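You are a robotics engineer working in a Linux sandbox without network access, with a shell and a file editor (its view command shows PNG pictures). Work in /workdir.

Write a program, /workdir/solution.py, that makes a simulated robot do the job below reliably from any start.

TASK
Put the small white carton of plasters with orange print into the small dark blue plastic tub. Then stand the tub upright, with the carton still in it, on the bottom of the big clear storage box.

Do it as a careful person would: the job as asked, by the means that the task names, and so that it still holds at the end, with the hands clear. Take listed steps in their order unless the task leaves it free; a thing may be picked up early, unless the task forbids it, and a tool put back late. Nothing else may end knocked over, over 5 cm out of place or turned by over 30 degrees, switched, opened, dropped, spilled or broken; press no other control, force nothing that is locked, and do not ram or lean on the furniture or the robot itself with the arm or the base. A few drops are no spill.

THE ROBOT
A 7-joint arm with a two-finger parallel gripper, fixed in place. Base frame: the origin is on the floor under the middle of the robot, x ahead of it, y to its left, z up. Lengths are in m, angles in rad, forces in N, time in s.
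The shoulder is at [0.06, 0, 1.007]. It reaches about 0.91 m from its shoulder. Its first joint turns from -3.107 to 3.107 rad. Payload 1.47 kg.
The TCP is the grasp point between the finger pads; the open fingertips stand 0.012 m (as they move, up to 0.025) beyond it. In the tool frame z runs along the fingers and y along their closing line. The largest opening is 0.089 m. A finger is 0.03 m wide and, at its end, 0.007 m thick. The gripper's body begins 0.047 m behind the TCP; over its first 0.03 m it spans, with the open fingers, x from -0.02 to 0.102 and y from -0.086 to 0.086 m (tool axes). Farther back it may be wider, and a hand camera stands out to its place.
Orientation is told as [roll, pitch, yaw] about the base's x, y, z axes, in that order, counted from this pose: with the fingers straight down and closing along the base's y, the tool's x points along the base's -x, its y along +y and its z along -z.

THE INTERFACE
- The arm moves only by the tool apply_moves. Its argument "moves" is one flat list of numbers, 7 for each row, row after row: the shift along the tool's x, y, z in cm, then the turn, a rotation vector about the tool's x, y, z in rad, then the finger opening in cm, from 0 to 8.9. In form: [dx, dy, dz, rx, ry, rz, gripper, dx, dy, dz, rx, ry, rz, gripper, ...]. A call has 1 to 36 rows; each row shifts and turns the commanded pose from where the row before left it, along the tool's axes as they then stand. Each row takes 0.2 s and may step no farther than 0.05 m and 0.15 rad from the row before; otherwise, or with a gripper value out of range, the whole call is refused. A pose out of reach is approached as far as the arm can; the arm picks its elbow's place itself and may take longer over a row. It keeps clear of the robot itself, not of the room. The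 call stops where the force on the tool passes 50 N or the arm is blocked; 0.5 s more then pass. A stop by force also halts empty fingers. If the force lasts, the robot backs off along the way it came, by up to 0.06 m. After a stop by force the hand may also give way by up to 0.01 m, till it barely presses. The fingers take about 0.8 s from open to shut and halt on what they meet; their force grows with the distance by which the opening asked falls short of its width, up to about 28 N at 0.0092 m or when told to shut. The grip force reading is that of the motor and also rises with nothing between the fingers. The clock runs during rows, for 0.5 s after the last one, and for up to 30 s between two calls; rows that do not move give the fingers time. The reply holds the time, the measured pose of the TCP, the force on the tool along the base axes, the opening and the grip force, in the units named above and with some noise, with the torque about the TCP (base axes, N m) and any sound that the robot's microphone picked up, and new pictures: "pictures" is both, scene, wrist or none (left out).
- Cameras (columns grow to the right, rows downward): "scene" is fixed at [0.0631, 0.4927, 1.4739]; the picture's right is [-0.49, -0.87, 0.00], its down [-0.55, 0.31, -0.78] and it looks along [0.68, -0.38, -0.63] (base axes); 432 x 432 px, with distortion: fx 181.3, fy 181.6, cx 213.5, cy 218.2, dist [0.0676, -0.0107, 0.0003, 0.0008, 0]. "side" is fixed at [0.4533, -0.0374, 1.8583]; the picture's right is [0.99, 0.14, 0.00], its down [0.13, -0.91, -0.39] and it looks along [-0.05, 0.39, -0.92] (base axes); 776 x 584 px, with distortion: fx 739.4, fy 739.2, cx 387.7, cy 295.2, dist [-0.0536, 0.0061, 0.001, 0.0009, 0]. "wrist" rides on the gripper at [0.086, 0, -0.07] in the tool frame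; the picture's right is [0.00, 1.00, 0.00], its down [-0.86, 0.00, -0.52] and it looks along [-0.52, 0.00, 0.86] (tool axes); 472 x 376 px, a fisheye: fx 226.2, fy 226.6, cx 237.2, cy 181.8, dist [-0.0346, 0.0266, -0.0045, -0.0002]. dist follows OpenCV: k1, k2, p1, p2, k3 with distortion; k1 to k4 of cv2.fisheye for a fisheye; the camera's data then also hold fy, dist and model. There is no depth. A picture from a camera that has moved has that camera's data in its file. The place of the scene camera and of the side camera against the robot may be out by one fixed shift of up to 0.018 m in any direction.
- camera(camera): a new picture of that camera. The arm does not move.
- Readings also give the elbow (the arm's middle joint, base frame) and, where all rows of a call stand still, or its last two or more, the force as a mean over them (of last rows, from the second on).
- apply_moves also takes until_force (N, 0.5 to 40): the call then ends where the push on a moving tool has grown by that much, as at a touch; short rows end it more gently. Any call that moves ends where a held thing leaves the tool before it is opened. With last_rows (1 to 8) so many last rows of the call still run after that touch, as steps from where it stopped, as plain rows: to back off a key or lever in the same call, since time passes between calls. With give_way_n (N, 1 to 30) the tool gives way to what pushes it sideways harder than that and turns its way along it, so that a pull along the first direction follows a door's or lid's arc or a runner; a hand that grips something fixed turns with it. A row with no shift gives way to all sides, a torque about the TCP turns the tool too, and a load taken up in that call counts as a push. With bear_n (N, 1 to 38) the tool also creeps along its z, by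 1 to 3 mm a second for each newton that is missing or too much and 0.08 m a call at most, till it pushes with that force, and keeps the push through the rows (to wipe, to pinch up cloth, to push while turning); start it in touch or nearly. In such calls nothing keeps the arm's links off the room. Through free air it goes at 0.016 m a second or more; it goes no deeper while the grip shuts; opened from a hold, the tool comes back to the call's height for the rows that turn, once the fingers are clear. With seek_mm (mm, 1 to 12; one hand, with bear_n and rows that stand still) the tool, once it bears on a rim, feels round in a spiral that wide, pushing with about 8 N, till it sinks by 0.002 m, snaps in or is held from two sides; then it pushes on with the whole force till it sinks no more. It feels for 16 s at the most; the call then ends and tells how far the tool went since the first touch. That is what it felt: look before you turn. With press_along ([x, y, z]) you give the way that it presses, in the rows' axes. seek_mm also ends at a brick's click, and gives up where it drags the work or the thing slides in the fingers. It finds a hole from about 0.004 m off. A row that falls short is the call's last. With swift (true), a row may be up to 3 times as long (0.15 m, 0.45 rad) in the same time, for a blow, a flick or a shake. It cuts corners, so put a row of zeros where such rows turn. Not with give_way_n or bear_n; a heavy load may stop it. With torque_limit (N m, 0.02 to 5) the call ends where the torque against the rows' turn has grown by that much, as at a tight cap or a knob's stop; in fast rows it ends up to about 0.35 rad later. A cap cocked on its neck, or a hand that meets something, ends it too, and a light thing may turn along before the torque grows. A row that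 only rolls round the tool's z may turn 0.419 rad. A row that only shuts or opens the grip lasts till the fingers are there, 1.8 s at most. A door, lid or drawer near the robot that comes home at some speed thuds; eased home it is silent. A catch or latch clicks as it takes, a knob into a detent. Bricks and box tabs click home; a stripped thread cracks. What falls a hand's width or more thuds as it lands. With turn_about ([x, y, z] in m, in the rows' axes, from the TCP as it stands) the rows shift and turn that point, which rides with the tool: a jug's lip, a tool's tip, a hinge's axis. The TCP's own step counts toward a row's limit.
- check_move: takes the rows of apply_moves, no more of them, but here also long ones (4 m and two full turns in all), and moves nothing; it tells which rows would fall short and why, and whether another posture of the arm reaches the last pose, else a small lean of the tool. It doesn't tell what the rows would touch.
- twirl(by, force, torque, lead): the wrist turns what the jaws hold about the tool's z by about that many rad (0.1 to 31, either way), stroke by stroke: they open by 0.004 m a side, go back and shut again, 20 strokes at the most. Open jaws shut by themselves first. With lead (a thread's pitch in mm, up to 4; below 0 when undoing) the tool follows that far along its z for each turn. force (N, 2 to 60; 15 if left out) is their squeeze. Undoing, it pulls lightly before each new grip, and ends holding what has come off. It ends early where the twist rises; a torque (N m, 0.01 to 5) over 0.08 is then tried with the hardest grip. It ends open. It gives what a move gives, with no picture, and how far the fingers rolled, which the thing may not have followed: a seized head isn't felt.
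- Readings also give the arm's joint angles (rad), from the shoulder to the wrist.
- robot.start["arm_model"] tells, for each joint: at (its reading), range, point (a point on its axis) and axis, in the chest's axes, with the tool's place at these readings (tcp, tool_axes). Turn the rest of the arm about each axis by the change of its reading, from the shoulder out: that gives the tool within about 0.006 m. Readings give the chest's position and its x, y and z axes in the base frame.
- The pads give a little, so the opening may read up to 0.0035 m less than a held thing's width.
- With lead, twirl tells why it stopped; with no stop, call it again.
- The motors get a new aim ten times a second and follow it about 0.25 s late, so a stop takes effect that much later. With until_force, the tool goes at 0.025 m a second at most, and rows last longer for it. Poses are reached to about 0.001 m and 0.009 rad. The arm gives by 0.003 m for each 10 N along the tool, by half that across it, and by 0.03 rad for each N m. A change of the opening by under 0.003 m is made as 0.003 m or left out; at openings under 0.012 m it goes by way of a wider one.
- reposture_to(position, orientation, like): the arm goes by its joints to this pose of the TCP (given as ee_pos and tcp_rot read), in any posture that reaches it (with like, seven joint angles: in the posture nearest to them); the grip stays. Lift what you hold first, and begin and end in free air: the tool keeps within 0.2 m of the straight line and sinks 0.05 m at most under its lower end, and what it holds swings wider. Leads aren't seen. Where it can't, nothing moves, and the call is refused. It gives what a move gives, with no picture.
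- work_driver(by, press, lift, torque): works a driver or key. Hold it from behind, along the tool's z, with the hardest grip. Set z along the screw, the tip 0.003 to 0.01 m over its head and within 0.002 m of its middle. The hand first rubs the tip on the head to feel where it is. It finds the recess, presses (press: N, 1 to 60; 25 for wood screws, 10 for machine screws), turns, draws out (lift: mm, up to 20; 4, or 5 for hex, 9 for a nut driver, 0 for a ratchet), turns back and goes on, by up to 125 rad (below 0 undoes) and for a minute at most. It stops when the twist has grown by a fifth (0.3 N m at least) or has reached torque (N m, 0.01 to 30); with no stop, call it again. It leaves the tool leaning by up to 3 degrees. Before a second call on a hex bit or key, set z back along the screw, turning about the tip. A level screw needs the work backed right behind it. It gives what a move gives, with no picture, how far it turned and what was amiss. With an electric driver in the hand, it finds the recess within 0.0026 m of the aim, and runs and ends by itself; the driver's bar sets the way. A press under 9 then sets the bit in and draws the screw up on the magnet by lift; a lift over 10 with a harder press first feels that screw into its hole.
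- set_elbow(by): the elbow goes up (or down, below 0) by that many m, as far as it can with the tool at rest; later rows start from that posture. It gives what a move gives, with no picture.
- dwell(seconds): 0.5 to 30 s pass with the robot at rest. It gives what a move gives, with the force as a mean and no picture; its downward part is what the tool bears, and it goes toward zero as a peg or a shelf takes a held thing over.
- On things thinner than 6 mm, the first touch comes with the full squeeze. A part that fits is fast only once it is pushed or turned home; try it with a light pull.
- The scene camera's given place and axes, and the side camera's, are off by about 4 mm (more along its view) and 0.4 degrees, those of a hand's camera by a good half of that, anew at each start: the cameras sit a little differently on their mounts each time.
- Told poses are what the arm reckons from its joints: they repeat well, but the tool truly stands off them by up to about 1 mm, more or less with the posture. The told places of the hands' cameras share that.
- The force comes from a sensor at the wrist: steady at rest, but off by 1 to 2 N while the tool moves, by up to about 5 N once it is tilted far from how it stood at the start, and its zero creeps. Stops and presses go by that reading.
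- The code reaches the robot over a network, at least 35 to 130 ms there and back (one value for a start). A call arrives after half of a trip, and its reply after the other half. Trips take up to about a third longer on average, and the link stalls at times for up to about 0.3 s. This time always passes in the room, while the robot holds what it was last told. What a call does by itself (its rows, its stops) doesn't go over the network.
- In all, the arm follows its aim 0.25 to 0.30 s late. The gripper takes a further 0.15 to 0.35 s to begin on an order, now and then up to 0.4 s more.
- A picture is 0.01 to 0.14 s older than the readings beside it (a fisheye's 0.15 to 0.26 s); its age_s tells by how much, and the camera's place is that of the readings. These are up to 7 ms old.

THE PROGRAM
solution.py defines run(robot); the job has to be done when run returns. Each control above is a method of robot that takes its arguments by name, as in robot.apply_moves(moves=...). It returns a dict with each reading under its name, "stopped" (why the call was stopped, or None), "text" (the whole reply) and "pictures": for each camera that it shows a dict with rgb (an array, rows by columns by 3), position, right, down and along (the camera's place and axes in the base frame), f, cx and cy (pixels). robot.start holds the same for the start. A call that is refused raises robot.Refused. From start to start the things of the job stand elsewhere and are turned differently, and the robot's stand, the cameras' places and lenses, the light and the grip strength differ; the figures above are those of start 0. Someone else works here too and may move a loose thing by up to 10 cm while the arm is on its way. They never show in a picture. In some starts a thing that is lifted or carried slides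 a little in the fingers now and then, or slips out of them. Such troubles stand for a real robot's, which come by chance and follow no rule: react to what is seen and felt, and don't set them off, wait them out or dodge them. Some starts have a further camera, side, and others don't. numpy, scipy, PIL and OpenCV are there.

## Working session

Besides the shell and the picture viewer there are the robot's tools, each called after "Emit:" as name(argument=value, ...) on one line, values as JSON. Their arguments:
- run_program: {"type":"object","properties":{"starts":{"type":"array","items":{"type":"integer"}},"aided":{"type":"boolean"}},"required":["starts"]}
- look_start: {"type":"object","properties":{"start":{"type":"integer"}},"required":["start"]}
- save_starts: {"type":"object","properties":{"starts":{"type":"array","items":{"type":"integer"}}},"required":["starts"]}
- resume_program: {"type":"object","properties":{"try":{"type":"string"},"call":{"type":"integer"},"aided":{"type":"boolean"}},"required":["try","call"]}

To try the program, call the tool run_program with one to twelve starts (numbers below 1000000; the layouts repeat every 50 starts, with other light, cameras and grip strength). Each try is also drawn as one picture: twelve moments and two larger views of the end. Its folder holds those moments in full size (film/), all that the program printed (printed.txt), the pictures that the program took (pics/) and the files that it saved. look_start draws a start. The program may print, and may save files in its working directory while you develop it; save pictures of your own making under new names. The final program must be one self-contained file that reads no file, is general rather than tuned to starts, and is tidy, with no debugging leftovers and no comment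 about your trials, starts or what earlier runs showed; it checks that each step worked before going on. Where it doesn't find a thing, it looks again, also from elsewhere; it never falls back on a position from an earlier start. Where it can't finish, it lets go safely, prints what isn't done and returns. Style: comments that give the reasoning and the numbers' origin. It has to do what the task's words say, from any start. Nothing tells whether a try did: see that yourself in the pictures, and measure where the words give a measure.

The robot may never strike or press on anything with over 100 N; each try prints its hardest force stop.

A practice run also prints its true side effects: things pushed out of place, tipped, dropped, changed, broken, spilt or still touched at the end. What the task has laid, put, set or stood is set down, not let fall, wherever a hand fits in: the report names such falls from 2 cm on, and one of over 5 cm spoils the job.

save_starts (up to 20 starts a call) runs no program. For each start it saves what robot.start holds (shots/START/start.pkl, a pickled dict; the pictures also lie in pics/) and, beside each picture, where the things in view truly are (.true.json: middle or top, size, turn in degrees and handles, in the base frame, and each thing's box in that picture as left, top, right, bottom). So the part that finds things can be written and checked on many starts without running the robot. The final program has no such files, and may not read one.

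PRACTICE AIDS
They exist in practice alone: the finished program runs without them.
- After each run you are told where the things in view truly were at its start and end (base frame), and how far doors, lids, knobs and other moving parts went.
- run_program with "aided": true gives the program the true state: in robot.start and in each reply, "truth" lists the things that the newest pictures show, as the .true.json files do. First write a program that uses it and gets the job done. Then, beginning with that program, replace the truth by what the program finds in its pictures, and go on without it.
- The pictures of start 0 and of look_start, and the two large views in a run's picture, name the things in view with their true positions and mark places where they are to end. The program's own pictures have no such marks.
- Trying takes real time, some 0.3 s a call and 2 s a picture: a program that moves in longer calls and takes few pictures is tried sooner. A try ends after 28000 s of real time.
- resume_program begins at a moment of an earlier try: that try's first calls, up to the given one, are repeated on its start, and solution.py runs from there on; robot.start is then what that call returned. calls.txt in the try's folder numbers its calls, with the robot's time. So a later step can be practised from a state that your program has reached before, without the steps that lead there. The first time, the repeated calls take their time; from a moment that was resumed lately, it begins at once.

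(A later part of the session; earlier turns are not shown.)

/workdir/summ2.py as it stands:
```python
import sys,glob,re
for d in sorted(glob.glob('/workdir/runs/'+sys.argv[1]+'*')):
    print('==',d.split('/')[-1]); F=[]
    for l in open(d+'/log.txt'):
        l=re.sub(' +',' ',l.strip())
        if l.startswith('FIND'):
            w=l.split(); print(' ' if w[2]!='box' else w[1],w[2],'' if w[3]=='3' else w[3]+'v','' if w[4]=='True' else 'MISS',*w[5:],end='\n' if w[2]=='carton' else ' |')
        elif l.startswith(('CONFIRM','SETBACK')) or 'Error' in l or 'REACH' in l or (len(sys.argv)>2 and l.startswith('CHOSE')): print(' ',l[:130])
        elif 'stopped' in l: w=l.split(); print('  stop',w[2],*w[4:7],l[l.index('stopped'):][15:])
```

Emit:
run_program(starts=[206,54,15,26,16,73], aided=true)

```text
start 206: the program ran to its end; ended at 198 s after 68 calls; force stops 0; side effects: none; picture: runs/016_start206/film.png
truly, at the start (base frame, m): box of plasters middle [0.262, 0.286, 0.812], turned 4.0 degrees; small plastic tub middle [0.44, 0.282, 0.805], turned -4.0 degrees; storage box top [0.497, 0.499, 0.764], turned -1.0 degrees; left box latch middle [0.25, 0.502, 0.972], turned to 150.1 degrees (shut 0.0, open 150.0); storage box middle [0.497, 0.499, 0.882], turned -1.0 degrees; face mask middle [0.289, 0.156, 0.774], its own corners [[0.214, 0.155, 0.761], [0.329, 0.23, 0.772], [0.358, 0.091, 0.788], [0.224, 0.13, 0.764]], 100% lying open; face mask middle [0.371, 0.17, 0.772], its own corners [[0.435, 0.21, 0.762], [0.302, 0.222, 0.761], [0.354, 0.076, 0.772], [0.441, 0.192, 0.782]], 100% lying open; face mask middle [0.398, 0.143, 0.763], its own corners [[0.401, 0.219, 0.761], [0.481, 0.114, 0.761], [0.33, 0.076, 0.766], [0.372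, 0.216, 0.761]], 100% lying open; face mask middle [0.427, 0.127, 0.771], its own corners [[0.354, 0.118, 0.767], [0.47, 0.202, 0.779], [0.493, 0.061, 0.766], [0.36, 0.094, 0.767]], 100% lying open; face mask middle [0.457, 0.121, 0.765], its own corners [[0.436, 0.049, 0.764], [0.54, 0.139, 0.765], [0.413, 0.205, 0.762], [0.411, 0.063, 0.766]], 100% lying open
truly, at the end (base frame, m): box of plasters middle [0.545, 0.474, 0.819], turned 7.0 degrees; small plastic tub middle [0.501, 0.498, 0.809], turned -1.0 degrees; storage box top [0.497, 0.499, 0.764], turned -1.0 degrees; left box latch middle [0.25, 0.502, 0.972], turned to 150.2 degrees (shut 0.0, open 150.0); storage box middle [0.497, 0.499, 0.882], turned -1.0 degrees; right box latch middle [0.737, 0.496, 0.968], turned to 176.0 degrees (shut 0.0, open 150.0); face mask middle [0.63, 0.249, 0.787], its own corners [[0.687, 0.202, 0.78], [0.625, 0.333, 0.804], [0.543, 0.217, 0.787], [0.68, 0.193, 0.782]], 100% lying open; face mask middle [0.637, 0.27, 0.802], its own corners [[0.566, 0.301, 0.8], [0.647, 0.185, 0.811], [0.726, 0.303, 0.789], [0.59, 0.326, 0.803]], 100% lying open; storage box lid middle [0.501, 0.753, 0.907], turned -1.0 degrees; face mask middle [0.603, 0.212, 0.794], its own corners [[0.602, 0.285, 0.799], [0.519, 0.188, 0.797], [0.668, 0.143, 0.793], [0.624, 0.285, 0.796]], 100% lying open; face mask middle [0.604, 0.247, 0.762], its own corners [[0.549, 0.193, 0.761], [0.571, 0.329, 0.765], [0.698, 0.24, 0.762], [0.58, 0.172, 0.761]], 100% lying open; face mask middle [0.579, 0.2, 0.767], its own corners [[0.533, 0.138, 0.767], [0.668, 0.188, 0.765], [0.549, 0.288, 0.766], [0.515, 0.152, 0.77]], 100% lying open; face mask middle [0.678, 0.262, 0.776], its own corners [[0.688, 0.192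, 0.781], [0.593, 0.282, 0.788], [0.736, 0.334, 0.761], [0.711, 0.193, 0.779]], 100% lying open
truly, parts that move: left box latch turns from 0 (shut) to 150 (open) degrees: 150.1 at the start, 150.1 to 150.2 on the way, 150.2 at the end; right box latch turns from 0 (shut) to 150 (open) degrees: 176 at the start, 176 to 176 on the way, 176 at the end; power strip switch turns from -12 (shut) to 12 (open) degrees: -12 at the start, -12 to -12 on the way, -12 at the end
Done: the tub stands in the box with the carton in it.

start 54: the program ran to its end; ended at 291 s after 101 calls; force stops 0; side effects: none; picture: runs/016_start54/film.png
truly, at the start (base frame, m): box of plasters middle [0.309, 0.226, 0.812], turned -150.0 degrees; small plastic tub middle [0.49, 0.232, 0.805], turned -4.0 degrees; storage box top [0.547, 0.449, 0.764], turned -1.0 degrees; face mask middle [0.339, 0.106, 0.774], its own corners [[0.264, 0.105, 0.761], [0.379, 0.18, 0.772], [0.408, 0.041, 0.788], [0.274, 0.08, 0.764]], 100% lying open; face mask middle [0.377, -0.007, 0.782], its own corners [[0.46, -0.016, 0.782], [0.353, -0.091, 0.779], [0.308, 0.058, 0.779], [0.443, 0.027, 0.785]], 100% lying open; face mask middle [0.421, 0.12, 0.772], its own corners [[0.485, 0.16, 0.762], [0.352, 0.172, 0.761], [0.404, 0.026, 0.772], [0.491, 0.142, 0.782]], 100% lying open; left box latch middle [0.3, 0.452, 0.972], turned to 150.1 degrees (shut 0.0, open 150.0); face mask middle [0.306, 0.003, 0.761], its own corners [[0.243, -0.021, 0.751], [0.362, -0.065, 0.765], [0.341, 0.089, 0.764], [0.237, 0.009, 0.734]], 100% lying open; face mask middle [0.408, 0.015, 0.775], its own corners [[0.347, -0.019, 0.771], [0.484, -0.027, 0.768], [0.43, 0.105, 0.786], [0.331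, 0.013, 0.772]], 100% lying open; face mask middle [0.448, 0.093, 0.763], its own corners [[0.451, 0.169, 0.761], [0.531, 0.064, 0.761], [0.38, 0.026, 0.766], [0.422, 0.166, 0.761]], 100% lying open; face mask middle [0.477, 0.077, 0.771], its own corners [[0.404, 0.068, 0.767], [0.52, 0.152, 0.779], [0.543, 0.011, 0.766], [0.41, 0.044, 0.767]], 100% lying open; face mask middle [0.495, 0.021, 0.78], its own corners [[0.488, 0.089, 0.778], [0.569, -0.023, 0.778], [0.427, -0.043, 0.774], [0.468, 0.09, 0.782]], 100% lying open; face mask middle [0.507, 0.071, 0.765], its own corners [[0.486, -0.001, 0.764], [0.59, 0.089, 0.765], [0.463, 0.155, 0.762], [0.461, 0.013, 0.766]], 100% lying open
truly, at the end (base frame, m): box of plasters middle [0.588, 0.433, 0.819], turned -172.0 degrees; small plastic tub middle [0.548, 0.45, 0.809], turned -1.0 degrees; storage box top [0.547, 0.449, 0.764], turned -1.0 degrees; left box latch middle [0.3, 0.452, 0.972], turned to 150.1 degrees (shut 0.0, open 150.0); storage box middle [0.547, 0.449, 0.882], turned -1.0 degrees; right box latch middle [0.787, 0.446, 0.968], turned to 176.0 degrees (shut 0.0, open 150.0); storage box lid middle [0.551, 0.703, 0.907], turned -1.0 degrees
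truly, parts that move: left box latch turns from 0 (shut) to 150 (open) degrees: 150.1 at the start, 150.1 to 150.1 on the way, 150.1 at the end; right box latch turns from 0 (shut) to 150 (open) degrees: 176 at the start, 176 to 176 on the way, 176 at the end; power strip switch turns from -12 (shut) to 12 (open) degrees: -12 at the start, -12 to -12 on the way, -12 at the end
Setback: the box seems to have been moved
Done: the tub stands in the box with the carton in it.

start 15: the program ran to its end; ended at 200 s after 70 calls; force stops 0; side effects: none; picture: runs/016_start15/film.png
truly, at the start (base frame, m): box of plasters middle [0.255, 0.258, 0.812], turned 4.0 degrees; small plastic tub middle [0.44, 0.282, 0.805], turned -4.0 degrees; storage box top [0.497, 0.499, 0.764], turned -1.0 degrees; left box latch middle [0.25, 0.502, 0.972], turned to 150.1 degrees (shut 0.0, open 150.0); storage box middle [0.497, 0.499, 0.882], turned -1.0 degrees; right box latch middle [0.737, 0.496, 0.968], turned to 176.0 degrees (shut 0.0, open 150.0); face mask middle [0.289, 0.156, 0.774], its own corners [[0.214, 0.155, 0.761], [0.329, 0.23, 0.772], [0.358, 0.091, 0.788], [0.224, 0.13, 0.764]], 100% lying open; face mask middle [0.371, 0.17, 0.772], its own corners [[0.435, 0.21, 0.762], [0.302, 0.222, 0.761], [0.354, 0.076, 0.772], [0.441, 0.192, 0.782]], 100% lying open; storage box lid middle [0.501, 0.753, 0.907], turned -1.0 degrees; face mask middle [0.63, 0.249, 0.787], its own corners [[0.687, 0.202, 0.78], [0.625, 0.333, 0.804], [0.543, 0.217, 0.787], [0.68, 0.193, 0.782]], 100% lying open
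truly, at the end (base frame, m): box of plasters middle [0.539, 0.483, 0.819], turned -2.0 degrees; small plastic tub middle [0.498, 0.497, 0.809], turned -1.0 degrees; storage box top [0.497, 0.499, 0.764], turned -1.0 degrees; left box latch middle [0.25, 0.502, 0.972], turned to 150.1 degrees (shut 0.0, open 150.0); storage box middle [0.497, 0.499, 0.882], turned -1.0 degrees; right box latch middle [0.737, 0.496, 0.968], turned to 176.0 degrees (shut 0.0, open 150.0); face mask middle [0.63, 0.249, 0.787], its own corners [[0.687, 0.202, 0.78], [0.625, 0.333, 0.804], [0.543, 0.217, 0.787], [0.68, 0.193, 0.782]], 100% lying open; face mask middle [0.637, 0.27, 0.802], its own corners [[0.566, 0.301, 0.8], [0.647, 0.185, 0.811], [0.726, 0.303, 0.789], [0.59, 0.326, 0.803]], 100% lying open; storage box lid middle [0.501, 0.753, 0.907], turned -1.0 degrees; face mask middle [0.603, 0.212, 0.794], its own corners [[0.602, 0.285, 0.799], [0.519, 0.188, 0.797], [0.668, 0.143, 0.793], [0.624, 0.285, 0.796]], 100% lying open; face mask middle [0.604, 0.247, 0.762], its own corners [[0.549, 0.193, 0.761], [0.571, 0.329, 0.765], [0.698, 0.24, 0.762], [0.58, 0.172, 0.761]], 100% lying open; face mask middle [0.579, 0.2, 0.767], its own corners [[0.533, 0.138, 0.767], [0.668, 0.188, 0.765], [0.549, 0.288, 0.766], [0.515, 0.152, 0.77]], 100% lying open; face mask middle [0.678, 0.262, 0.776], its own corners [[0.688, 0.192, 0.781], [0.593, 0.282, 0.788], [0.736, 0.334, 0.761], [0.711, 0.193, 0.779]], 100% lying open
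truly, parts that move: left box latch turns from 0 (shut) to 150 (open) degrees: 150.1 at the start, 150.1 to 150.1 on the way, 150.1 at the end; right box latch turns from 0 (shut) to 150 (open) degrees: 176 at the start, 176 to 176 on the way, 176 at the end; power strip switch turns from -12 (shut) to 12 (open) degrees: -12 at the start, -12 to -12 on the way, -12 at the end
Done: the tub stands in the box with the carton in it.

start 26: the program ran to its end; ended at 199 s after 69 calls; force stops 0; side effects: none; picture: runs/016_start26/film.png
truly, at the start (base frame, m): box of plasters middle [0.325, 0.185, 0.812], turned 0.0 degrees; small plastic tub middle [0.49, 0.182, 0.805], turned -4.0 degrees; storage box top [0.547, 0.399, 0.764], turned -1.0 degrees; left box latch middle [0.3, 0.402, 0.972], turned to 150.1 degrees (shut 0.0, open 150.0); storage box middle [0.547, 0.399, 0.882], turned -1.0 degrees; face mask middle [0.339, 0.056, 0.774], its own corners [[0.264, 0.055, 0.761], [0.379, 0.13, 0.772], [0.408, -0.009, 0.788], [0.274, 0.03, 0.764]], 100% lying open; face mask middle [0.421, 0.07, 0.772], its own corners [[0.485, 0.11, 0.762], [0.352, 0.122, 0.761], [0.404, -0.024, 0.772], [0.491, 0.092, 0.782]], 100% lying open
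truly, at the end (base frame, m): box of plasters middle [0.588, 0.386, 0.819], turned 7.0 degrees; small plastic tub middle [0.549, 0.397, 0.809], turned -1.0 degrees; storage box top [0.547, 0.399, 0.764], turned -1.0 degrees; left box latch middle [0.3, 0.402, 0.972], turned to 150.1 degrees (shut 0.0, open 150.0); storage box middle [0.547, 0.399, 0.882], turned -1.0 degrees; storage box lid middle [0.551, 0.653, 0.907], turned -1.0 degrees; right box latch middle [0.787, 0.396, 0.968], turned to 176.0 degrees (shut 0.0, open 150.0)
truly, parts that move: left box latch turns from 0 (shut) to 150 (open) degrees: 150.1 at the start, 150.1 to 150.1 on the way, 150.1 at the end; right box latch turns from 0 (shut) to 150 (open) degrees: 176 at the start, 176 to 176 on the way, 176 at the end; power strip switch turns from -12 (shut) to 12 (open) degrees: -12 at the start, -12 to -12 on the way, -12 at the end
Done: the tub stands in the box with the carton in it.

start 16: the program ran to its end; ended at 285 s after 101 calls; force stops 0; side effects: none; picture: runs/016_start16/film.png
truly, at the start (base frame, m): box of plasters middle [0.242, 0.22, 0.812], turned 171.0 degrees; small plastic tub middle [0.44, 0.232, 0.805], turned -4.0 degrees; storage box top [0.497, 0.449, 0.764], turned -1.0 degrees; left box latch middle [0.25, 0.452, 0.972], turned to 150.1 degrees (shut 0.0, open 150.0)
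truly, at the end (base frame, m): box of plasters middle [0.545, 0.434, 0.819], turned 179.0 degrees; small plastic tub middle [0.485, 0.45, 0.809], turned -1.0 degrees; storage box top [0.497, 0.449, 0.764], turned -1.0 degrees; left box latch middle [0.25, 0.452, 0.972], turned to 150.1 degrees (shut 0.0, open 150.0); storage box middle [0.497, 0.449, 0.882], turned -1.0 degrees; right box latch middle [0.737, 0.446, 0.968], turned to 176.0 degrees (shut 0.0, open 150.0); storage box lid middle [0.501, 0.703, 0.907], turned -1.0 degrees; face mask middle [0.63, 0.199, 0.787], its own corners [[0.687, 0.152, 0.78], [0.625, 0.283, 0.804], [0.543, 0.167, 0.787], [0.68, 0.143, 0.782]], 100% lying open
truly, parts that move: left box latch turns from 0 (shut) to 150 (open) degrees: 150.1 at the start, 150.1 to 150.1 on the way, 150.1 at the end; right box latch turns from 0 (shut) to 150 (open) degrees: 176 at the start, 176 to 176 on the way, 176 at the end; power strip switch turns from -12 (shut) to 12 (open) degrees: -12 at the start, -12 to -12 on the way, -12 at the end
Setback: the box seems to have been moved
Done: the tub stands in the box with the carton in it.

start 73: the program ran to its end; ended at 197 s after 69 calls; force stops 0; side effects: none; picture: runs/016_start73/film.png
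truly, at the start (base frame, m): box of plasters middle [0.32, 0.211, 0.812], turned 0.0 degrees; small plastic tub middle [0.49, 0.232, 0.805], turned -4.0 degrees; storage box top [0.547, 0.449, 0.764], turned -1.0 degrees; left box latch middle [0.3, 0.452, 0.972], turned to 150.1 degrees (shut 0.0, open 150.0); face mask middle [0.339, 0.106, 0.774], its own corners [[0.264, 0.105, 0.761], [0.379, 0.18, 0.772], [0.408, 0.041, 0.788], [0.274, 0.08, 0.764]], 100% lying open; face mask middle [0.421, 0.12, 0.772], its own corners [[0.485, 0.16, 0.762], [0.352, 0.172, 0.761], [0.404, 0.026, 0.772], [0.491, 0.142, 0.782]], 100% lying open; face mask middle [0.408, 0.015, 0.775], its own corners [[0.347, -0.019, 0.771], [0.484, -0.027, 0.768], [0.43, 0.105, 0.786], [0.331, 0.013, 0.772]], 100% lying open; face mask middle [0.448, 0.093, 0.763], its own corners [[0.451, 0.169, 0.761], [0.531, 0.064, 0.761], [0.38, 0.026, 0.766], [0.422, 0.166, 0.761]], 100% lying open; face mask middle [0.477, 0.077, 0.771], its own corners [[0.404, 0.068, 0.767], [0.52, 0.152, 0.779], [0.543, 0.011, 0.766], [0.41, 0.044, 0.767]], 100% lying open; face mask middle [0.377, -0.007, 0.782], its own corners [[0.46, -0.016, 0.782], [0.353, -0.091, 0.779], [0.308, 0.058, 0.779], [0.443, 0.027, 0.785]], 100% lying open; face mask middle [0.306, 0.003, 0.761], its own corners [[0.243, -0.021, 0.751], [0.362, -0.065, 0.765], [0.341, 0.089, 0.764], [0.237, 0.009, 0.734]], 100% lying open; face mask middle [0.507, 0.071, 0.765], its own corners [[0.486, -0.001, 0.764], [0.59, 0.089, 0.765], [0.463, 0.155, 0.762], [0.461, 0.013, 0.766]], 100% lying open; face mask middle [0.615, 0.07, 0.796], its own corners [[0.693, 0.043, 0.794], [0.574, -0.004, 0.781], [0.56, 0.149, 0.807], [0.685, 0.078, 0.797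]], 100% lying open; storage box middle [0.547, 0.449, 0.882], turned -1.0 degrees; face mask middle [0.495, 0.021, 0.78], its own corners [[0.488, 0.089, 0.778], [0.569, -0.023, 0.778], [0.427, -0.043, 0.774], [0.468, 0.09, 0.782]], 100% lying open; face mask middle [0.529, 0.024, 0.776], its own corners [[0.463, 0.058, 0.786], [0.516, -0.061, 0.761], [0.62, 0.051, 0.786], [0.473, 0.079, 0.782]], 100% lying open
truly, at the end (base frame, m): box of plasters middle [0.587, 0.428, 0.819], turned 7.0 degrees; small plastic tub middle [0.547, 0.448, 0.809], turned -1.0 degrees; storage box top [0.547, 0.449, 0.764], turned -1.0 degrees; left box latch middle [0.3, 0.452, 0.972], turned to 150.1 degrees (shut 0.0, open 150.0); storage box middle [0.547, 0.449, 0.882], turned -1.0 degrees; right box latch middle [0.787, 0.446, 0.968], turned to 176.0 degrees (shut 0.0, open 150.0); storage box lid middle [0.551, 0.703, 0.907], turned -1.0 degrees
truly, parts that move: left box latch turns from 0 (shut) to 150 (open) degrees: 150.1 at the start, 150.1 to 150.1 on the way, 150.1 at the end; right box latch turns from 0 (shut) to 150 (open) degrees: 176 at the start, 176 to 176 on the way, 176 at the end; power strip switch turns from -12 (shut) to 12 (open) degrees: -12 at the start, -12 to -12 on the way, -12 at the end
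Done: the tub stands in the box with the carton in it.
```

```bash
cd /workdir && python3 summ2.py 016
```

```text
== 016_start15
s0_ box   0.57 -0 -1 0 0.3 46s |  tub   0.77 2 0 0 0.2 41s |  carton   0.89 -2 1 0 0.4 40s
  CONFIRM near_carton 0.74 -0 -1 0 0.2 moved 3
  CONFIRM carry_tub 0.69 3 3 0 0.9 moved 3
  stop 9.0 [0.4812, 0.265, 0.8465] 5: the force on the tool
s1_ box   0.59 -1 -2 0 0.3 2s |  tub   0.77 1 -0 0 0.3 3s |  carton   0.87 -1 -1 1 1.6 2s
  CONFIRM near_tub 0.66 -2 0 0 1.6 moved 3
  CONFIRM carry_box 0.58 -3 -3 0 0.0 moved 3
  stop 9.0 [0.4337, 0.4383, 0.829] 5: the force on the tool
s2_ box   0.53 -2 -1 0 0.3 13s |  tub   0.77 0 -1 1 0.4 1s |  carton   0.85 1 1 2 2.4 1s
== 016_start16
s0_ box   0.64 0 -3 0 0.3 54s |  tub   0.76 -0 -4 0 0.1 41s |  carton   0.82 -1 -4 0 3.0 37s
  CONFIRM near_carton 0.77 -1 -3 0 2.7 moved 5
  CONFIRM carry_tub 0.72 1 -1 0 0.5 moved 3
  stop 9.0 [0.4799, 0.2113, 0.8459] 4: the force on the tool
s1_ box   0.65 0 -3 0 0.1 1s |  tub   0.74 -0 -3 0 0.1 4s |  carton   0.83 -1 -4 0 0.5 2s
  CONFIRM near_tub 0.65 -2 -2 0 0.8 moved 2
  CONFIRM carry_box 0.40 -1 -4 0 0.8 moved 1
  SETBACK Setback('the box seems to have been moved')
  stop 9.0 [0.395, 0.1721, 0.8361] 34: the force on the tool
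s2_ box   0.62 0 -2 0 0.3 0s |  tub   0.72 -0 -6 1 1.9 1s |  carton   0.85 -2 -4 4 1.8 1s
  CONFIRM near_tub 0.65 -0 -3 1 1.9 moved 3
  CONFIRM carry_box 0.41 -2 -4 0 0.3 moved 3
  stop 9.0 [0.461, 0.3892, 0.8368] 34: the force on the tool
s3_ box   0.62 1 -3 0 0.3 0s |  tub   0.84 1 -4 1 2.1 1s |  carton   0.82 -2 -5 3 1.8 1s
== 016_start206
s0_ box   0.68 -2 -4 0 0.0 48s |  tub   0.84 -3 -4 0 0.7 43s |  carton   0.89 -2 -3 0 1.4 39s
  CONFIRM near_carton 0.81 -2 -3 0 0.5 moved 1
  CONFIRM carry_tub 0.73 -1 -3 0 1.1 moved 2
  stop 9.0 [0.4803, 0.2572, 0.8519] 36: the force on the tool
s1_ box   0.68 -2 -3 0 0.3 0s |  tub   0.82 -3 -4 0 0.6 1s |  carton   0.82 -5 -4 6 0.6 1s
  CONFIRM near_tub 0.70 -4 -2 0 1.5 moved 2
  CONFIRM carry_box 0.61 -3 -3 0 0.1 moved 1
  stop 9.0 [0.4338, 0.4386, 0.8303] 36: the force on the tool
s2_ box   0.65 -3 -4 0 0.0 0s |  tub   0.79 -4 -6 2 0.6 1s |  carton   0.81 -6 -6 9 1.0 1s
== 016_start26
s0_ box   0.67 0 -1 0 0.0 52s |  tub   0.75 1 -1 0 0.2 40s |  carton   0.80 0 -0 0 4.4 36s
  CONFIRM near_carton 0.81 5 -0 0 2.0 moved 6
  CONFIRM carry_tub 0.73 4 1 0 0.7 moved 4
  stop 9.0 [0.5352, 0.1711, 0.8464] 4: the force on the tool
s1_ box   0.66 0 -1 0 0.3 1s |  tub   0.75 1 -1 0 0.3 2s |  carton   0.84 -0 -2 1 0.8 2s
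  CONFIRM near_tub 0.69 -1 1 0 0.3 moved 3
  CONFIRM carry_box 0.61 0 -1 0 0.0 moved 0
  stop 9.0 [0.4863, 0.3405, 0.8297] 36: the force on the tool
s2_ box   0.58 0 -1 0 0.2 0s |  tub   0.86 0 -1 1 0.6 2s |  carton   0.86 -1 -2 1 1.1 1s
== 016_start54
s0_ box   0.63 -2 -1 0 0.3 48s |  tub   0.79 -3 -1 0 0.2 43s |  carton   0.83 -1 -2 0 1.1 39s
  CONFIRM near_carton 0.74 -0 -1 0 0.5 moved 1
  CONFIRM carry_tub 0.77 0 -0 0 0.5 moved 4
  stop 9.0 [0.53, 0.2125, 0.8466] 5: the force on the tool
s1_ box   0.64 -2 -1 0 0.5 1s |  tub   0.78 -3 -0 0 0.2 2s |  carton   0.87 -3 -2 1 0.4 2s
  CONFIRM near_tub 0.72 -0 -2 0 0.9 moved 3
  CONFIRM carry_box 0.45 -1 0 0 0.2 moved 1
  SETBACK Setback('the box seems to have been moved')
  stop 9.0 [0.4469, 0.1769, 0.8249] 6: the force on the tool
s2_ box   0.64 -2 -1 0 0.2 0s |  tub   0.78 -4 -1 0 0.1 1s |  carton   0.85 -4 -1 1 0.3 1s
  CONFIRM near_tub 0.66 -2 -1 0 0.3 moved 1
  CONFIRM carry_box 0.57 -1 0 0 0.0 moved 1
  stop 9.0 [0.4849, 0.3922, 0.8282] 36: the force on the tool
s3_ box   0.63 -3 -0 0 0.4 0s |  tub   0.86 -3 -2 -1 0.4 1s |  carton   0.81 -1 -2 1 1.9 1s
== 016_start73
s0_ box   0.68 -1 -1 0 0.3 48s |  tub   0.77 -2 -2 0 0.0 44s |  carton   0.84 -1 -1 0 3.2 39s
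  CONFIRM near_carton 0.77 -0 0 0 0.3 moved 3
  CONFIRM carry_tub 0.75 0 -0 0 0.5 moved 2
  stop 9.0 [0.5297, 0.2112, 0.8457] 4: the force on the tool
s1_ box   0.63 -1 -2 0 0.1 0s |  tub   0.75 -1 -2 0 0.0 2s |  carton   0.80 -2 -2 0 0.3 2s
  CONFIRM near_tub 0.69 -2 1 0 0.3 moved 3
  CONFIRM carry_box 0.60 -2 -2 0 0.2 moved 1
  stop 9.0 [0.4846, 0.3894, 0.8291] 36: the force on the tool
s2_ box   0.62 -1 -2 0 0.0 0s |  tub   0.84 -1 -3 0 0.2 1s |  carton   0.79 -0 -2 1 2.2 1s
```

```bash
cd /workdir; ls; wc -l src/*; cat build.sh; cat src/a_head.py
```

```text
bak
build.sh
data.py
dev.py
dev5.py
dev5a.py
dev5b.py
dev6.py
devlib.py
exp1.py
exp2.py
exp3.py
exp4.py
geo.py
mont.py
pics
runs
shots
show.py
show2.py
sol.py
solution.py
src
start0
summ.py
summ2.py
t_plan.py
tab.py
v
  192 src/a_head.py
  281 src/b_see.py
  109 src/c_arm.py
  156 src/d_plan.py
  207 src/e_job.py
  945 total
#!/bin/bash
cd /workdir; cat src/a_head.py src/b_see.py src/c_arm.py src/d_plan.py src/e_job.py > sol.py
if [ -n "$1" ]; then cat sol.py $1 > solution.py; else cp sol.py solution.py; fi
"""Put the carton of plasters into the blue tub, then stand the tub in the clear storage box.

The wrist camera finds the three things by fitting their shapes to its pictures. The tub stands
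under the box's overhanging rim, so every grasp and path is chosen by the room that a model of
the hand has there. The job goes in rounds: look, see which step is still open, do that step. A
thing that has slipped or was moved is thus simply found and taken again in the next round.

Lengths are in m, angles in rad, forces in N. A pose is a 4 x 4 matrix in the base frame.
"""
from collections import namedtuple
from itertools import groupby, product

import cv2
import numpy as np
from scipy.spatial.transform import Rotation

# Half length, half width, corner radius and height of a level outline, measured on the things.
Outline = namedtuple("Outline", "a b r z")
TUB_FOOT = Outline(0.099, 0.054, 0.015, 0.0)
TUB_RIM = Outline(0.105, 0.062, 0.017, 0.09)
BOX_FOOT = Outline(0.188, 0.135, 0.035, 0.0)
BOX_FLOOR = Outline(0.177, 0.124, 0.025, 0.003)
BOX_MOUTH = Outline(0.211, 0.164, 0.045, 0.241)
BOX_RIM = Outline(0.225, 0.177, 0.055, 0.241)
CARTON = np.array([0.036, 0.013, 0.0525])   # half width, half thickness, half length
WALL = 0.003                                # of the tub and the box, floors included
TABLE = 0.76                                # height of the table top

WIDE_OPEN = 0.089
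CEILING = TABLE + 0.45      # from here a hanging tub is well over the box and its lid
ROOMY = 0.025   # room wanted on the way, for cut corners and the camera's error
SAG = 0.04      # by how much lower a load may slide or tip and still be between the pads
TIGHT = 0.005   # least room allowed: the wrist camera is off by up to 3 mm, the arm by 1 mm
UP = np.array([0.0, 0.0, 1.0])


class Setback(Exception):
    """A step did not go as planned; the next round looks again."""


# ---------------------------------------------------------------------------------- geometry

def frame(place=(0, 0, 0), roll=0.0, pitch=0.0, yaw=0.0):
    pose = np.eye(4)
    pose[:3, :3] = Rotation.from_euler("xyz", [roll, pitch, yaw]).as_matrix()
    pose[:3, 3] = place
    return pose


def tool(place, roll=0.0, pitch=0.0, yaw=0.0):
    """The hand's pose for angles counted, as the robot does, from fingers straight down."""
    return frame(place, roll, pitch, yaw) @ frame(pitch=np.pi)


def shifted(pose, by):
    pose = pose.copy()
    pose[:3, 3] += by
    return pose


def backed(pose, by):
    return shifted(pose, -by * pose[:3, 2])


def placed(pose, points):
    """Points of a frame in the base frame; pose may be a stack of poses."""
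    return points @ np.swapaxes(pose[..., :3, :3], -1, -2) + pose[..., None, :3, 3]


def local(pose, points):
    return (points - pose[:3, 3]) @ pose[:3, :3]


def step_between(a, b):
    """Shift and rotation vector from pose a to pose b, in a's axes."""
    return local(a, b[:3, 3]), Rotation.from_matrix(a[:3, :3].T @ b[:3, :3]).as_rotvec()


def apart(a, b, lever=0.2):
    """How far two poses differ, a turn counting as its arc at the end of the lever."""
    shift, turn = step_between(a, b)
    return max(np.linalg.norm(shift), lever * np.linalg.norm(turn))


def blend(a, b, share):
    shift, turn = step_between(a, b)
    part = frame(share * shift)
    part[:3, :3] = Rotation.from_rotvec(share * turn).as_matrix()
    return a @ part


def line(a, b):
    """Poses from a to b, close enough that no wall fits between two of them."""
    return [blend(a, b, share) for share in np.linspace(0, 1, int(apart(a, b) / 0.015) + 2)]


def lean(pose):
    """Angle between the fingers and straight down."""
    return np.arccos(np.clip(-pose[2, 2], -1, 1))


def beyond(points, outline):
    """Level distance of points from an outline, negative inside it."""
    over = np.abs(points[..., :2]) - [outline.a - outline.r, outline.b - outline.r]
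    outside = np.linalg.norm(np.maximum(over, 0), axis=-1)
    return outside + np.minimum(over.max(axis=-1), 0) - outline.r


def ring(outline, count):
    """Points round an outline, counter-clockwise, and its outward normals there."""
    corner = np.array([outline.a, outline.b]) - outline.r
    angle = np.linspace(0, 2 * np.pi, 720, endpoint=False) + np.pi / 720
    normal = np.c_[np.cos(angle), np.sin(angle)]
    dense = np.sign(normal) * corner + outline.r * normal
    dense = np.vstack([dense, dense[:1]])
    run = np.r_[0, np.cumsum(np.linalg.norm(np.diff(dense, axis=0), axis=1))]
    at = np.linspace(0, run[-1], count, endpoint=False)
    angle = np.interp(at, run[:-1], angle)
    points = np.c_[np.interp(at, run, dense[:, 0]), np.interp(at, run, dense[:, 1]),
                   np.full(count, outline.z)]
    return points, np.c_[np.cos(angle), np.sin(angle), np.zeros(count)]


def wall(low, high, count, levels):
    return np.linspace(ring(low, count)[0], ring(high, count)[0], levels).reshape(-1, 3)


def block(low, high):
    """Points, about 1 cm apart, that fill a cuboid."""
    ticks = [np.linspace(lo, hi, int((hi - lo) / 0.01) + 2) for lo, hi in zip(low, high)]
    return np.array(list(product(*ticks)))


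def inner(outline):
    return outline._replace(a=outline.a - WALL, b=outline.b - WALL)


# The things as obstacles. The box's rim is a band 23 mm high; its open latches stand out from it.
SURFACE = {
    "carton": block(-CARTON, CARTON),
    "tub": wall(inner(TUB_FOOT), inner(TUB_RIM), 70, 10),
    "box": np.vstack([wall(BOX_FOOT, BOX_MOUTH, 130, 24),
                      wall(BOX_RIM._replace(z=0.222), BOX_RIM._replace(z=0.245), 170, 3),
                      block((-0.27, -0.07, 0.19), (-0.23, 0.07, 0.235)),
                      block((0.23, -0.07, 0.19), (0.27, 0.07, 0.235))]),
}
# The things as loads: lowest and highest corner of a cuboid round each.
BULK = {
    "carton": np.array([[-CARTON, CARTON]]),
    "tub": np.array([[(-TUB_RIM.a, -TUB_RIM.b, 0), (TUB_RIM.a, TUB_RIM.b, TUB_RIM.z)]]),
}


def hand(opening):
    """The hand as cuboids in the tool frame, measured on pictures of it.

    Each finger hangs on a 55 mm link, so its tip advances as it shuts, and the link's knuckle
    swings with it.
    """
    pad = opening / 2
    swing = np.arcsin((pad - 0.009) / 0.055)
    tip = 0.055 * np.cos(swing) - 0.03
    knuckle_y = 0.035 + 0.054 * np.sin(swing + 0.515)
    knuckle_z = 0.054 * np.cos(swing + 0.515) - 0.085
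    finger = np.array([[(-0.015, pad, tip - 0.015), (0.015, pad + 0.008, tip)],
                       [(-0.015, pad, tip - 0.04), (0.015, pad + 0.012, tip - 0.015)],
                       [(-0.015, pad, tip - 0.055), (0.015, pad + 0.022, tip - 0.04)],
                       [(-0.02, pad, -0.07), (0.02, pad + 0.036, tip - 0.055)],
                       [(-0.02, pad, -0.095), (0.02, knuckle_y, knuckle_z)]])
    rest = [[(-0.038, -0.049, -0.15), (0.038, 0.049, -0.047)],      # body
            [(-0.065, -0.018, -0.117), (-0.038, 0.018, -0.08)],     # socket on its back
            [(-0.04, -0.055, -0.22), (0.04, 0.04, -0.15)],          # flange with its plug
            [(-0.06, -0.06, -0.33), (0.06, 0.06, -0.22)],           # wrist
            [(0.04, -0.02, -0.125), (0.115, 0.02, -0.06)]]          # camera
    return np.vstack([finger, np.sort(finger * (1, -1, 1), axis=1), rest])


def gap(pose, cuboids, cloud):
    """Distance from cuboids that ride on a pose to the nearest point, counted up to 4 cm."""
    points = local(pose, cloud)
    low, high = cuboids[:, 0], cuboids[:, 1]
    near = ((points > low.min(axis=0) - 0.04) & (points < high.max(axis=0) + 0.04)).all(axis=1)
    over = np.maximum(low - points[near, None], points[near, None] - high)
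    outside = np.linalg.norm(np.maximum(over, 0), axis=-1)
    return (outside + np.minimum(over.max(axis=-1), 0)).min(initial=0.04)


def height(pose, cuboids):
    """Height of the cuboids' lowest corner over the table."""
    return (cuboids * pose[2, :3]).min(axis=1).sum(axis=1).min() + pose[2, 3] - TABLE
```

```bash
cd /workdir; cat src/b_see.py
```

```text
# ------------------------------------------------------------------------------------- seeing

PROFILE = {"tub": (TUB_FOOT, TUB_RIM, TUB_RIM), "box": (BOX_FOOT, BOX_MOUTH, BOX_RIM)}


class View:
    """A picture of the wrist camera, prepared for fitting shapes to it."""

    BINS = 16   # of edge directions

    def __init__(self, picture, riders):
        """riders: (pose, cuboids) of the hand and its load, which hide part of the scene."""
        self.picture = picture
        self.eye = np.asarray(picture["position"], float)
        self.axes = np.array([picture["right"], picture["down"], picture["along"]], float)
        rgb = cv2.GaussianBlur(picture["rgb"].astype(np.float32), (0, 0), 1.0)
        self.valid = self._unhidden(rgb.shape[:2], riders)
        # The brightest things about are white, so they give the exposure and the colour cast.
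        rgb /= np.percentile(rgb[self.valid], 98, axis=0).astype(np.float32) + 1
        self.to_edge = self._edge_distances(rgb)
        red, _, blue = np.moveaxis(rgb, 2, 0)
        self.pale = np.clip((np.minimum(red, blue + 0.1) - 0.25) / 0.2, 0, 1)
        self.dark = np.clip((0.4 - red) / 0.15, 0, 1) * np.clip((blue - red + 0.08) / 0.05, 0, 1)

    def _unhidden(self, shape, riders):
        """The pixels inside the lens's round field whose rays pass all the cuboids."""
        p = self.picture
        u, v = np.meshgrid((np.arange(shape[1]) - p["cx"]) / p["f"],
                           (np.arange(shape[0]) - p["cy"]) / p["fy"])
        angle = np.hypot(u, v)     # to within the lens's 2 % of distortion
        rays = np.dstack([u * np.sinc(angle / np.pi), v * np.sinc(angle / np.pi), np.cos(angle)])
        valid = angle < 1.03
        for pose, cuboids in riders:
            along = np.moveaxis(rays @ self.axes @ pose[:3, :3], 2, 0) + 1e-9
            for corners in cuboids - local(pose, self.eye):
                low, high = corners[:, :, None, None] / along
                enter, leave = np.minimum(low, high).max(axis=0), np.maximum(low, high).min(axis=0)
                valid &= (enter > leave) | (enter < 0)
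        return cv2.erode(valid.astype(np.uint8), np.ones((5, 5)), borderValue=0) > 0

    def _edge_distances(self, rgb):
        """For each direction of rising brightness, every pixel's distance to such an edge.

        Edges count from a slope of about 1 % of white per pixel: over the pictures' grain, and
        under that of the box's ribs seen through its wall.
        """
        dx, dy = (cv2.Sobel(rgb, -1, *order) / 8 for order in ((1, 0), (0, 1)))
        strongest = np.hypot(dx, dy).argmax(axis=2)[..., None]
        dx, dy = (np.take_along_axis(d, strongest, 2)[..., 0] for d in (dx, dy))
        edges = cv2.Canny((dx * 1e4).astype(np.int16), (dy * 1e4).astype(np.int16), 90, 150,
                          L2gradient=True) > 0
        self.edges = edges
        direction = np.arctan2(dy, dx)
        return np.array([cv2.distanceTransform(
            (~edges | (np.cos(direction - angle) < np.cos(0.4))).astype(np.uint8), cv2.DIST_L2, 5)
            for angle in np.arange(self.BINS) * 2 * np.pi / self.BINS])

    def pixels(self, points):
        p = self.picture
        seen = (points - self.eye) @ self.axes.T
        aside = np.hypot(seen[..., 0], seen[..., 1]) + 1e-9
        angle = np.arctan2(aside, seen[..., 2])
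        radius = angle * np.polyval([*p["dist"][::-1], 1], angle ** 2)
        return seen[..., :2] * (radius / aside)[..., None] * (p["f"], p["fy"]) + (p["cx"], p["cy"])

    def _index(self, pixels):
        """Rows and columns; what is outside the picture lands on its border, which is invalid."""
        at = np.clip(np.rint(pixels), 0, np.array(self.valid.shape[::-1]) - 1).astype(int)
        return at[..., 1], at[..., 0]

    def shade(self, layer, points):
        """A layer's values at the points, and which of them are in view."""
        at = self._index(self.pixels(points))
        return layer[at], self.valid[at]

    def edge(self, poses, points, strokes, blur, either_way=False):
        """How well, from 0 to 1, an edge of the picture runs along the stroke at each point,
        brighter to its right; blur is the miss in pixels that halves this. Also which points are
        in view."""
        a, b = (self.pixels(placed(poses, points + end * strokes)) for end in (-0.003, 0.003))
        at = self._index((a + b) / 2)
        heading = np.arctan2(b[..., 1] - a[..., 1], b[..., 0] - a[..., 0])
        rising = np.rint(heading / (2 * np.pi) * self.BINS).astype(int) + self.BINS // 4
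        miss = self.to_edge[(rising % self.BINS, *at)]
        if either_way:
            miss = np.minimum(miss, self.to_edge[((rising + self.BINS // 2) % self.BINS, *at)])
        return 1 / (1 + (miss / blur) ** 2), self.valid[at]

    def eye_in(self, poses):
        return np.einsum("ni,nij->nj", self.eye - poses[:, :3, 3], poses[:, :3, :3])


def tally(values, counts):
    """For each pose: the sum of the values that count, their number, and the number of all."""
    return np.array([(values * counts).sum(axis=1), counts.sum(axis=1),
                     np.full(len(values), values.shape[1])])


def behind_wall(container, points, eye):
    """Which points the container's wall hides from the eye, all given in its own frame."""
    foot, mouth, rim = PROFILE[container]
    z = points[..., 2:]
    share = z[..., 0] / rim.z
    inside = (1 - share) * beyond(points, foot) + share * beyond(points, mouth) < 0
    at_rim = points + (eye - points) * (rim.z - z) / (eye[..., 2:] - z)
    return (share < 1) & np.where(inside, beyond(at_rim, mouth) > 0, beyond(at_rim, rim) < 0)


def in_sight(view, points, things, containers):
    """Which points none of these containers hides. The box's wall is too milky to see through."""
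    seen = np.ones(points.shape[:-1], bool)
    for name in things.keys() & containers:
        seen &= ~behind_wall(name, local(things[name], points), local(things[name], view.eye))
    return seen


def silhouette(view, poses, foot, rim, count):
    """Points round a tapering container as the view sees it, and a counter-clockwise stroke at
    each: the foot's outline where the wall faces the camera, else the rim's."""
    (low, normal), (high, _) = ring(foot, count), ring(rim, count)
    strokes = np.cross(UP, normal)
    facing = ((view.eye_in(poses)[:, None] - high) * np.cross(strokes, high - low)).sum(axis=2) > 0
    return np.where(facing[..., None], low, high), strokes


def tub_cues(view, poses, blur, detail, things):
    """The tub is darker than all round it, and dark and bluish just inside its rim. Where its
    wall faces the camera, the rim is a second edge, dark on dark."""
    outline, around = silhouette(view, poses, TUB_FOOT, TUB_RIM, 16 * detail)
    rim = ring(TUB_RIM, 16 * detail)[0]
    match, in_view = np.concatenate([view.edge(poses, outline, around, blur),
                                     view.edge(poses, rim, around, blur, either_way=True)], axis=2)
    points = np.hstack([placed(poses, outline), placed(poses, rim)])
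    in_view *= in_sight(view, points, things, {"box"})
    in_view[:, len(rim):] *= outline[..., 2] == 0
    inside = placed(poses, rim[::2] * (0.92, 0.86, 1))
    dark, seen = view.shade(view.dark, inside)
    return tally(match, in_view), tally(dark, seen & in_sight(view, inside, things, {"box"}))


def box_cues(view, poses, blur, detail, things):
    """The clear box shows by its outline, by the darker areas inside its rim and its floor's
    edge, and by six bright ribs, 12 mm wide and 51 mm apart, across its floor.

    The ribs alone would fit as well one rib further on, so the ends are a cue of their own.
    """
    def on_floor(points, strokes):
        match, in_view = view.edge(poses, points, strokes, blur)
        in_view &= view.shade(view.dark, placed(poses, points))[0] < 0.5    # else under the tub
        return match, in_view & ~behind_wall("box", points, view.eye_in(poses)[:, None])

    outline, around = silhouette(view, poses, BOX_FOOT, BOX_RIM, 12 * detail)
    mouth, floor = (ring(edge, 12 * detail)[0] for edge in (BOX_MOUTH, BOX_FLOOR))
    match, in_view = np.concatenate([view.edge(poses, outline, around, blur, either_way=True),
                                     view.edge(poses, mouth, around, blur),
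                                     on_floor(floor, around)], axis=2)
    at_end = np.tile(around[:, 1] ** 2, 3)
    middle, side, y = np.array(list(product(0.0514 * np.arange(-2.5, 3), (-1, 1),
                                            np.linspace(-0.099, 0.099, 2 * detail + 1)[1::2]))).T
    ribs = on_floor(np.c_[middle + 0.006 * side, y, np.full(len(y), 0.001)],
                    np.outer(side, (0, -1, 0)))
    return tally(match, in_view * at_end), tally(match, in_view * (1 - at_end)), tally(*ribs)


def carton_cues(view, poses, blur, detail, things):
    """The carton shows the edges of the faces turned to the camera, and its top is pale."""
    sides = np.array(list(product((-1, 1), repeat=2)))
    marks, strokes = [], []
    for axis, count in enumerate(np.ceil(CARTON / 0.04 * detail).astype(int)):
        for at, side in product(np.linspace(-1, 1, 2 * count + 1)[1::2], sides):
            marks.append(np.insert(side.astype(float), axis, at))
            strokes.append(np.eye(3)[axis])
    marks, strokes = np.array(marks), np.array(strokes)
    points = marks * (CARTON - 0.0013)      # its edges are rounded
    eye = view.eye_in(poses)[:, None]
    # An edge between two faces in view is white on white and often faint, so it counts less.
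    faces = ((np.abs(marks) == 1) & (eye * marks > CARTON)).sum(axis=2)
    shown = np.array([0, 1, 0.4])[faces]
    shown *= in_sight(view, placed(poses, points), things, {"tub", "box"})
    match, in_view = view.edge(poses, points, strokes, blur, either_way=True)
    upward = poses[:, 2, :3]
    top = (np.abs(upward) == np.abs(upward).max(axis=1, keepdims=True))[:, None]
    spots = np.array([(0.7, 0.6, 0.7), (-0.7, 0.6, 0.3), (0.3, -0.6, -0.7), (-0.7, -0.6, -0.7),
                      (0.7, -0.6, -0.3), (-0.3, 0.6, 0.7), (0, 0, 0)])
    face = placed(poses, np.where(top, np.sign(upward)[:, None], spots) * CARTON)
    pale, seen = view.shade(view.pale, face)
    return (tally(match, in_view * shown),
            tally(pale, seen & in_sight(view, face, things, {"tub", "box"})))


def resting(roll=0.0, pitch=0.0, raised=0.0):
    """The carton, turned so, with its lowest corner that far over the table."""
    pose = frame(roll=roll, pitch=pitch)
    return shifted(pose, (TABLE + raised + np.abs(pose[2, :3]) @ CARTON) * UP)


# rests: how the thing may lie, likeliest first. grid: steps in place and turn from which a fit
# still pulls in. The rest are scores: fair is a little over what clutter gets by chance, sure is
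# what only the thing itself gets, and close is the same bar as fair for a single close view.
Shape = namedtuple("Shape", "cues rests grid fair sure close")
SHAPES = {
    "box": Shape(box_cues, [frame(TABLE * UP)], (0.012, 0.1), 0.4, 0.58, 0.48),
    "tub": Shape(tub_cues, [frame(TABLE * UP)], (0.015, 0.15), 0.62, 0.68, 0.63),
    "carton": Shape(carton_cues,
                    [resting(), resting(np.pi / 2, raised=0.004), resting(pitch=np.pi / 2),
                     resting(np.pi / 2, raised=0.025), resting(0.5), resting(-0.5), resting(1.05),
                     resting(-1.05)], (0.01, 0.2), 0.7, 0.77, 0.62),
}


def score(name, views, poses, things, blur=1.5, detail=4):
    """How well each pose explains the views, from 0 to 1: the geometric mean of its cues.

    A tenth of one view's marks are added as misses, so that a pose mostly out of sight cannot
    score well.
    """
    tallies = sum(np.array(SHAPES[name].cues(view, poses, blur, detail, things)) for view in views)
    hits, counts, marks = np.moveaxis(tallies, 1, 0)
    return np.prod(hits / (counts + 0.1 * marks / len(views)), axis=0) ** (1 / len(hits))


def nudged(pose, changes):
    """The pose changed by each row: a shift, and a rotation vector about its own origin."""
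    poses = np.tile(pose, (len(changes), 1, 1))
    poses[:, :3, 3] += changes[:, :3]
    poses[:, :3, :3] = Rotation.from_rotvec(changes[:, 3:]).as_matrix() @ pose[:3, :3]
    return poses


def refine(name, views, pose, things, spread):
    """The best (score, pose) near a pose: draw changes, and close in on the best of them."""
    draw = np.random.default_rng(0)
    mean, scatter = np.zeros(6), np.diag(np.square(spread))
    for blur in np.maximum(np.geomspace(4, 1, 12), 1.5):
        changes = draw.multivariate_normal(mean, scatter, 120)
        best = changes[np.argsort(score(name, views, nudged(pose, changes), things, blur))[-15:]]
        mean, scatter = best.mean(axis=0), 0.3 * scatter + 0.9 * np.cov(best.T)
    poses = nudged(pose, mean[None])
    return score(name, views, poses, things)[0], poses[0]


def candidates(name, views, rest, things):
    """The likeliest few distinct poses on a grid over the table before the camera."""
    step, turn = SHAPES[name].grid
    ticks = np.arange(-0.39, 0.39, step)
    x, y, _ = np.mean([view.eye for view in views], axis=0)
    changes = np.zeros((len(ticks) ** 2, 6))
    changes[:, :2] = np.array(list(product(x + 0.2 + ticks, y + ticks)))
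    poses = []
    for yaw in np.arange(0, np.pi, turn):
        changes[:, 5] = yaw
        grid = nudged(rest, changes)
        poses.extend(grid[np.argsort(score(name, views, grid, things, 4, 1))[-100:]])
    poses, picked = np.array(poses), []
    for pose in poses[np.argsort(-score(name, views, poses, things, 3, 2))[:100]]:
        if len(picked) < 5 and all(apart(pose, other, 0.05) > 0.025 for other in picked):
            picked.append(pose)
    return picked


LEVEL = (0.008, 0.008, 0, 0, 0, 0.07)           # spreads for a thing that rests as supposed,
TILTED = (0.004, 0.004, 0.006, 0.13, 0.13, 0.05)    # and for one that may be propped up


def locate(name, views, things):
    """The thing's pose as the views show it, or None. Where it last was is tried first."""
    shape, best = SHAPES[name], (0, None)
    for rest in [None] * (name in things) + shape.rests:
        for seed in [things[name]] if rest is None else candidates(name, views, rest, things):
            fit = refine(name, views, seed, things, LEVEL)
            if name != "box" and len(views) > 1:
                # More freedom always fits a little better, so a tilt has to earn a tenth more.
                merit, pose = refine(name, views, fit[1], things, TILTED)
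                fit = (merit, pose) if merit > 1.1 * fit[0] else fit
            best = max(best, fit, key=lambda pair: pair[0])
        if best[0] > shape.sure:
            break
    locate.last = best
    return best[1] if best[0] > shape.fair else None
```

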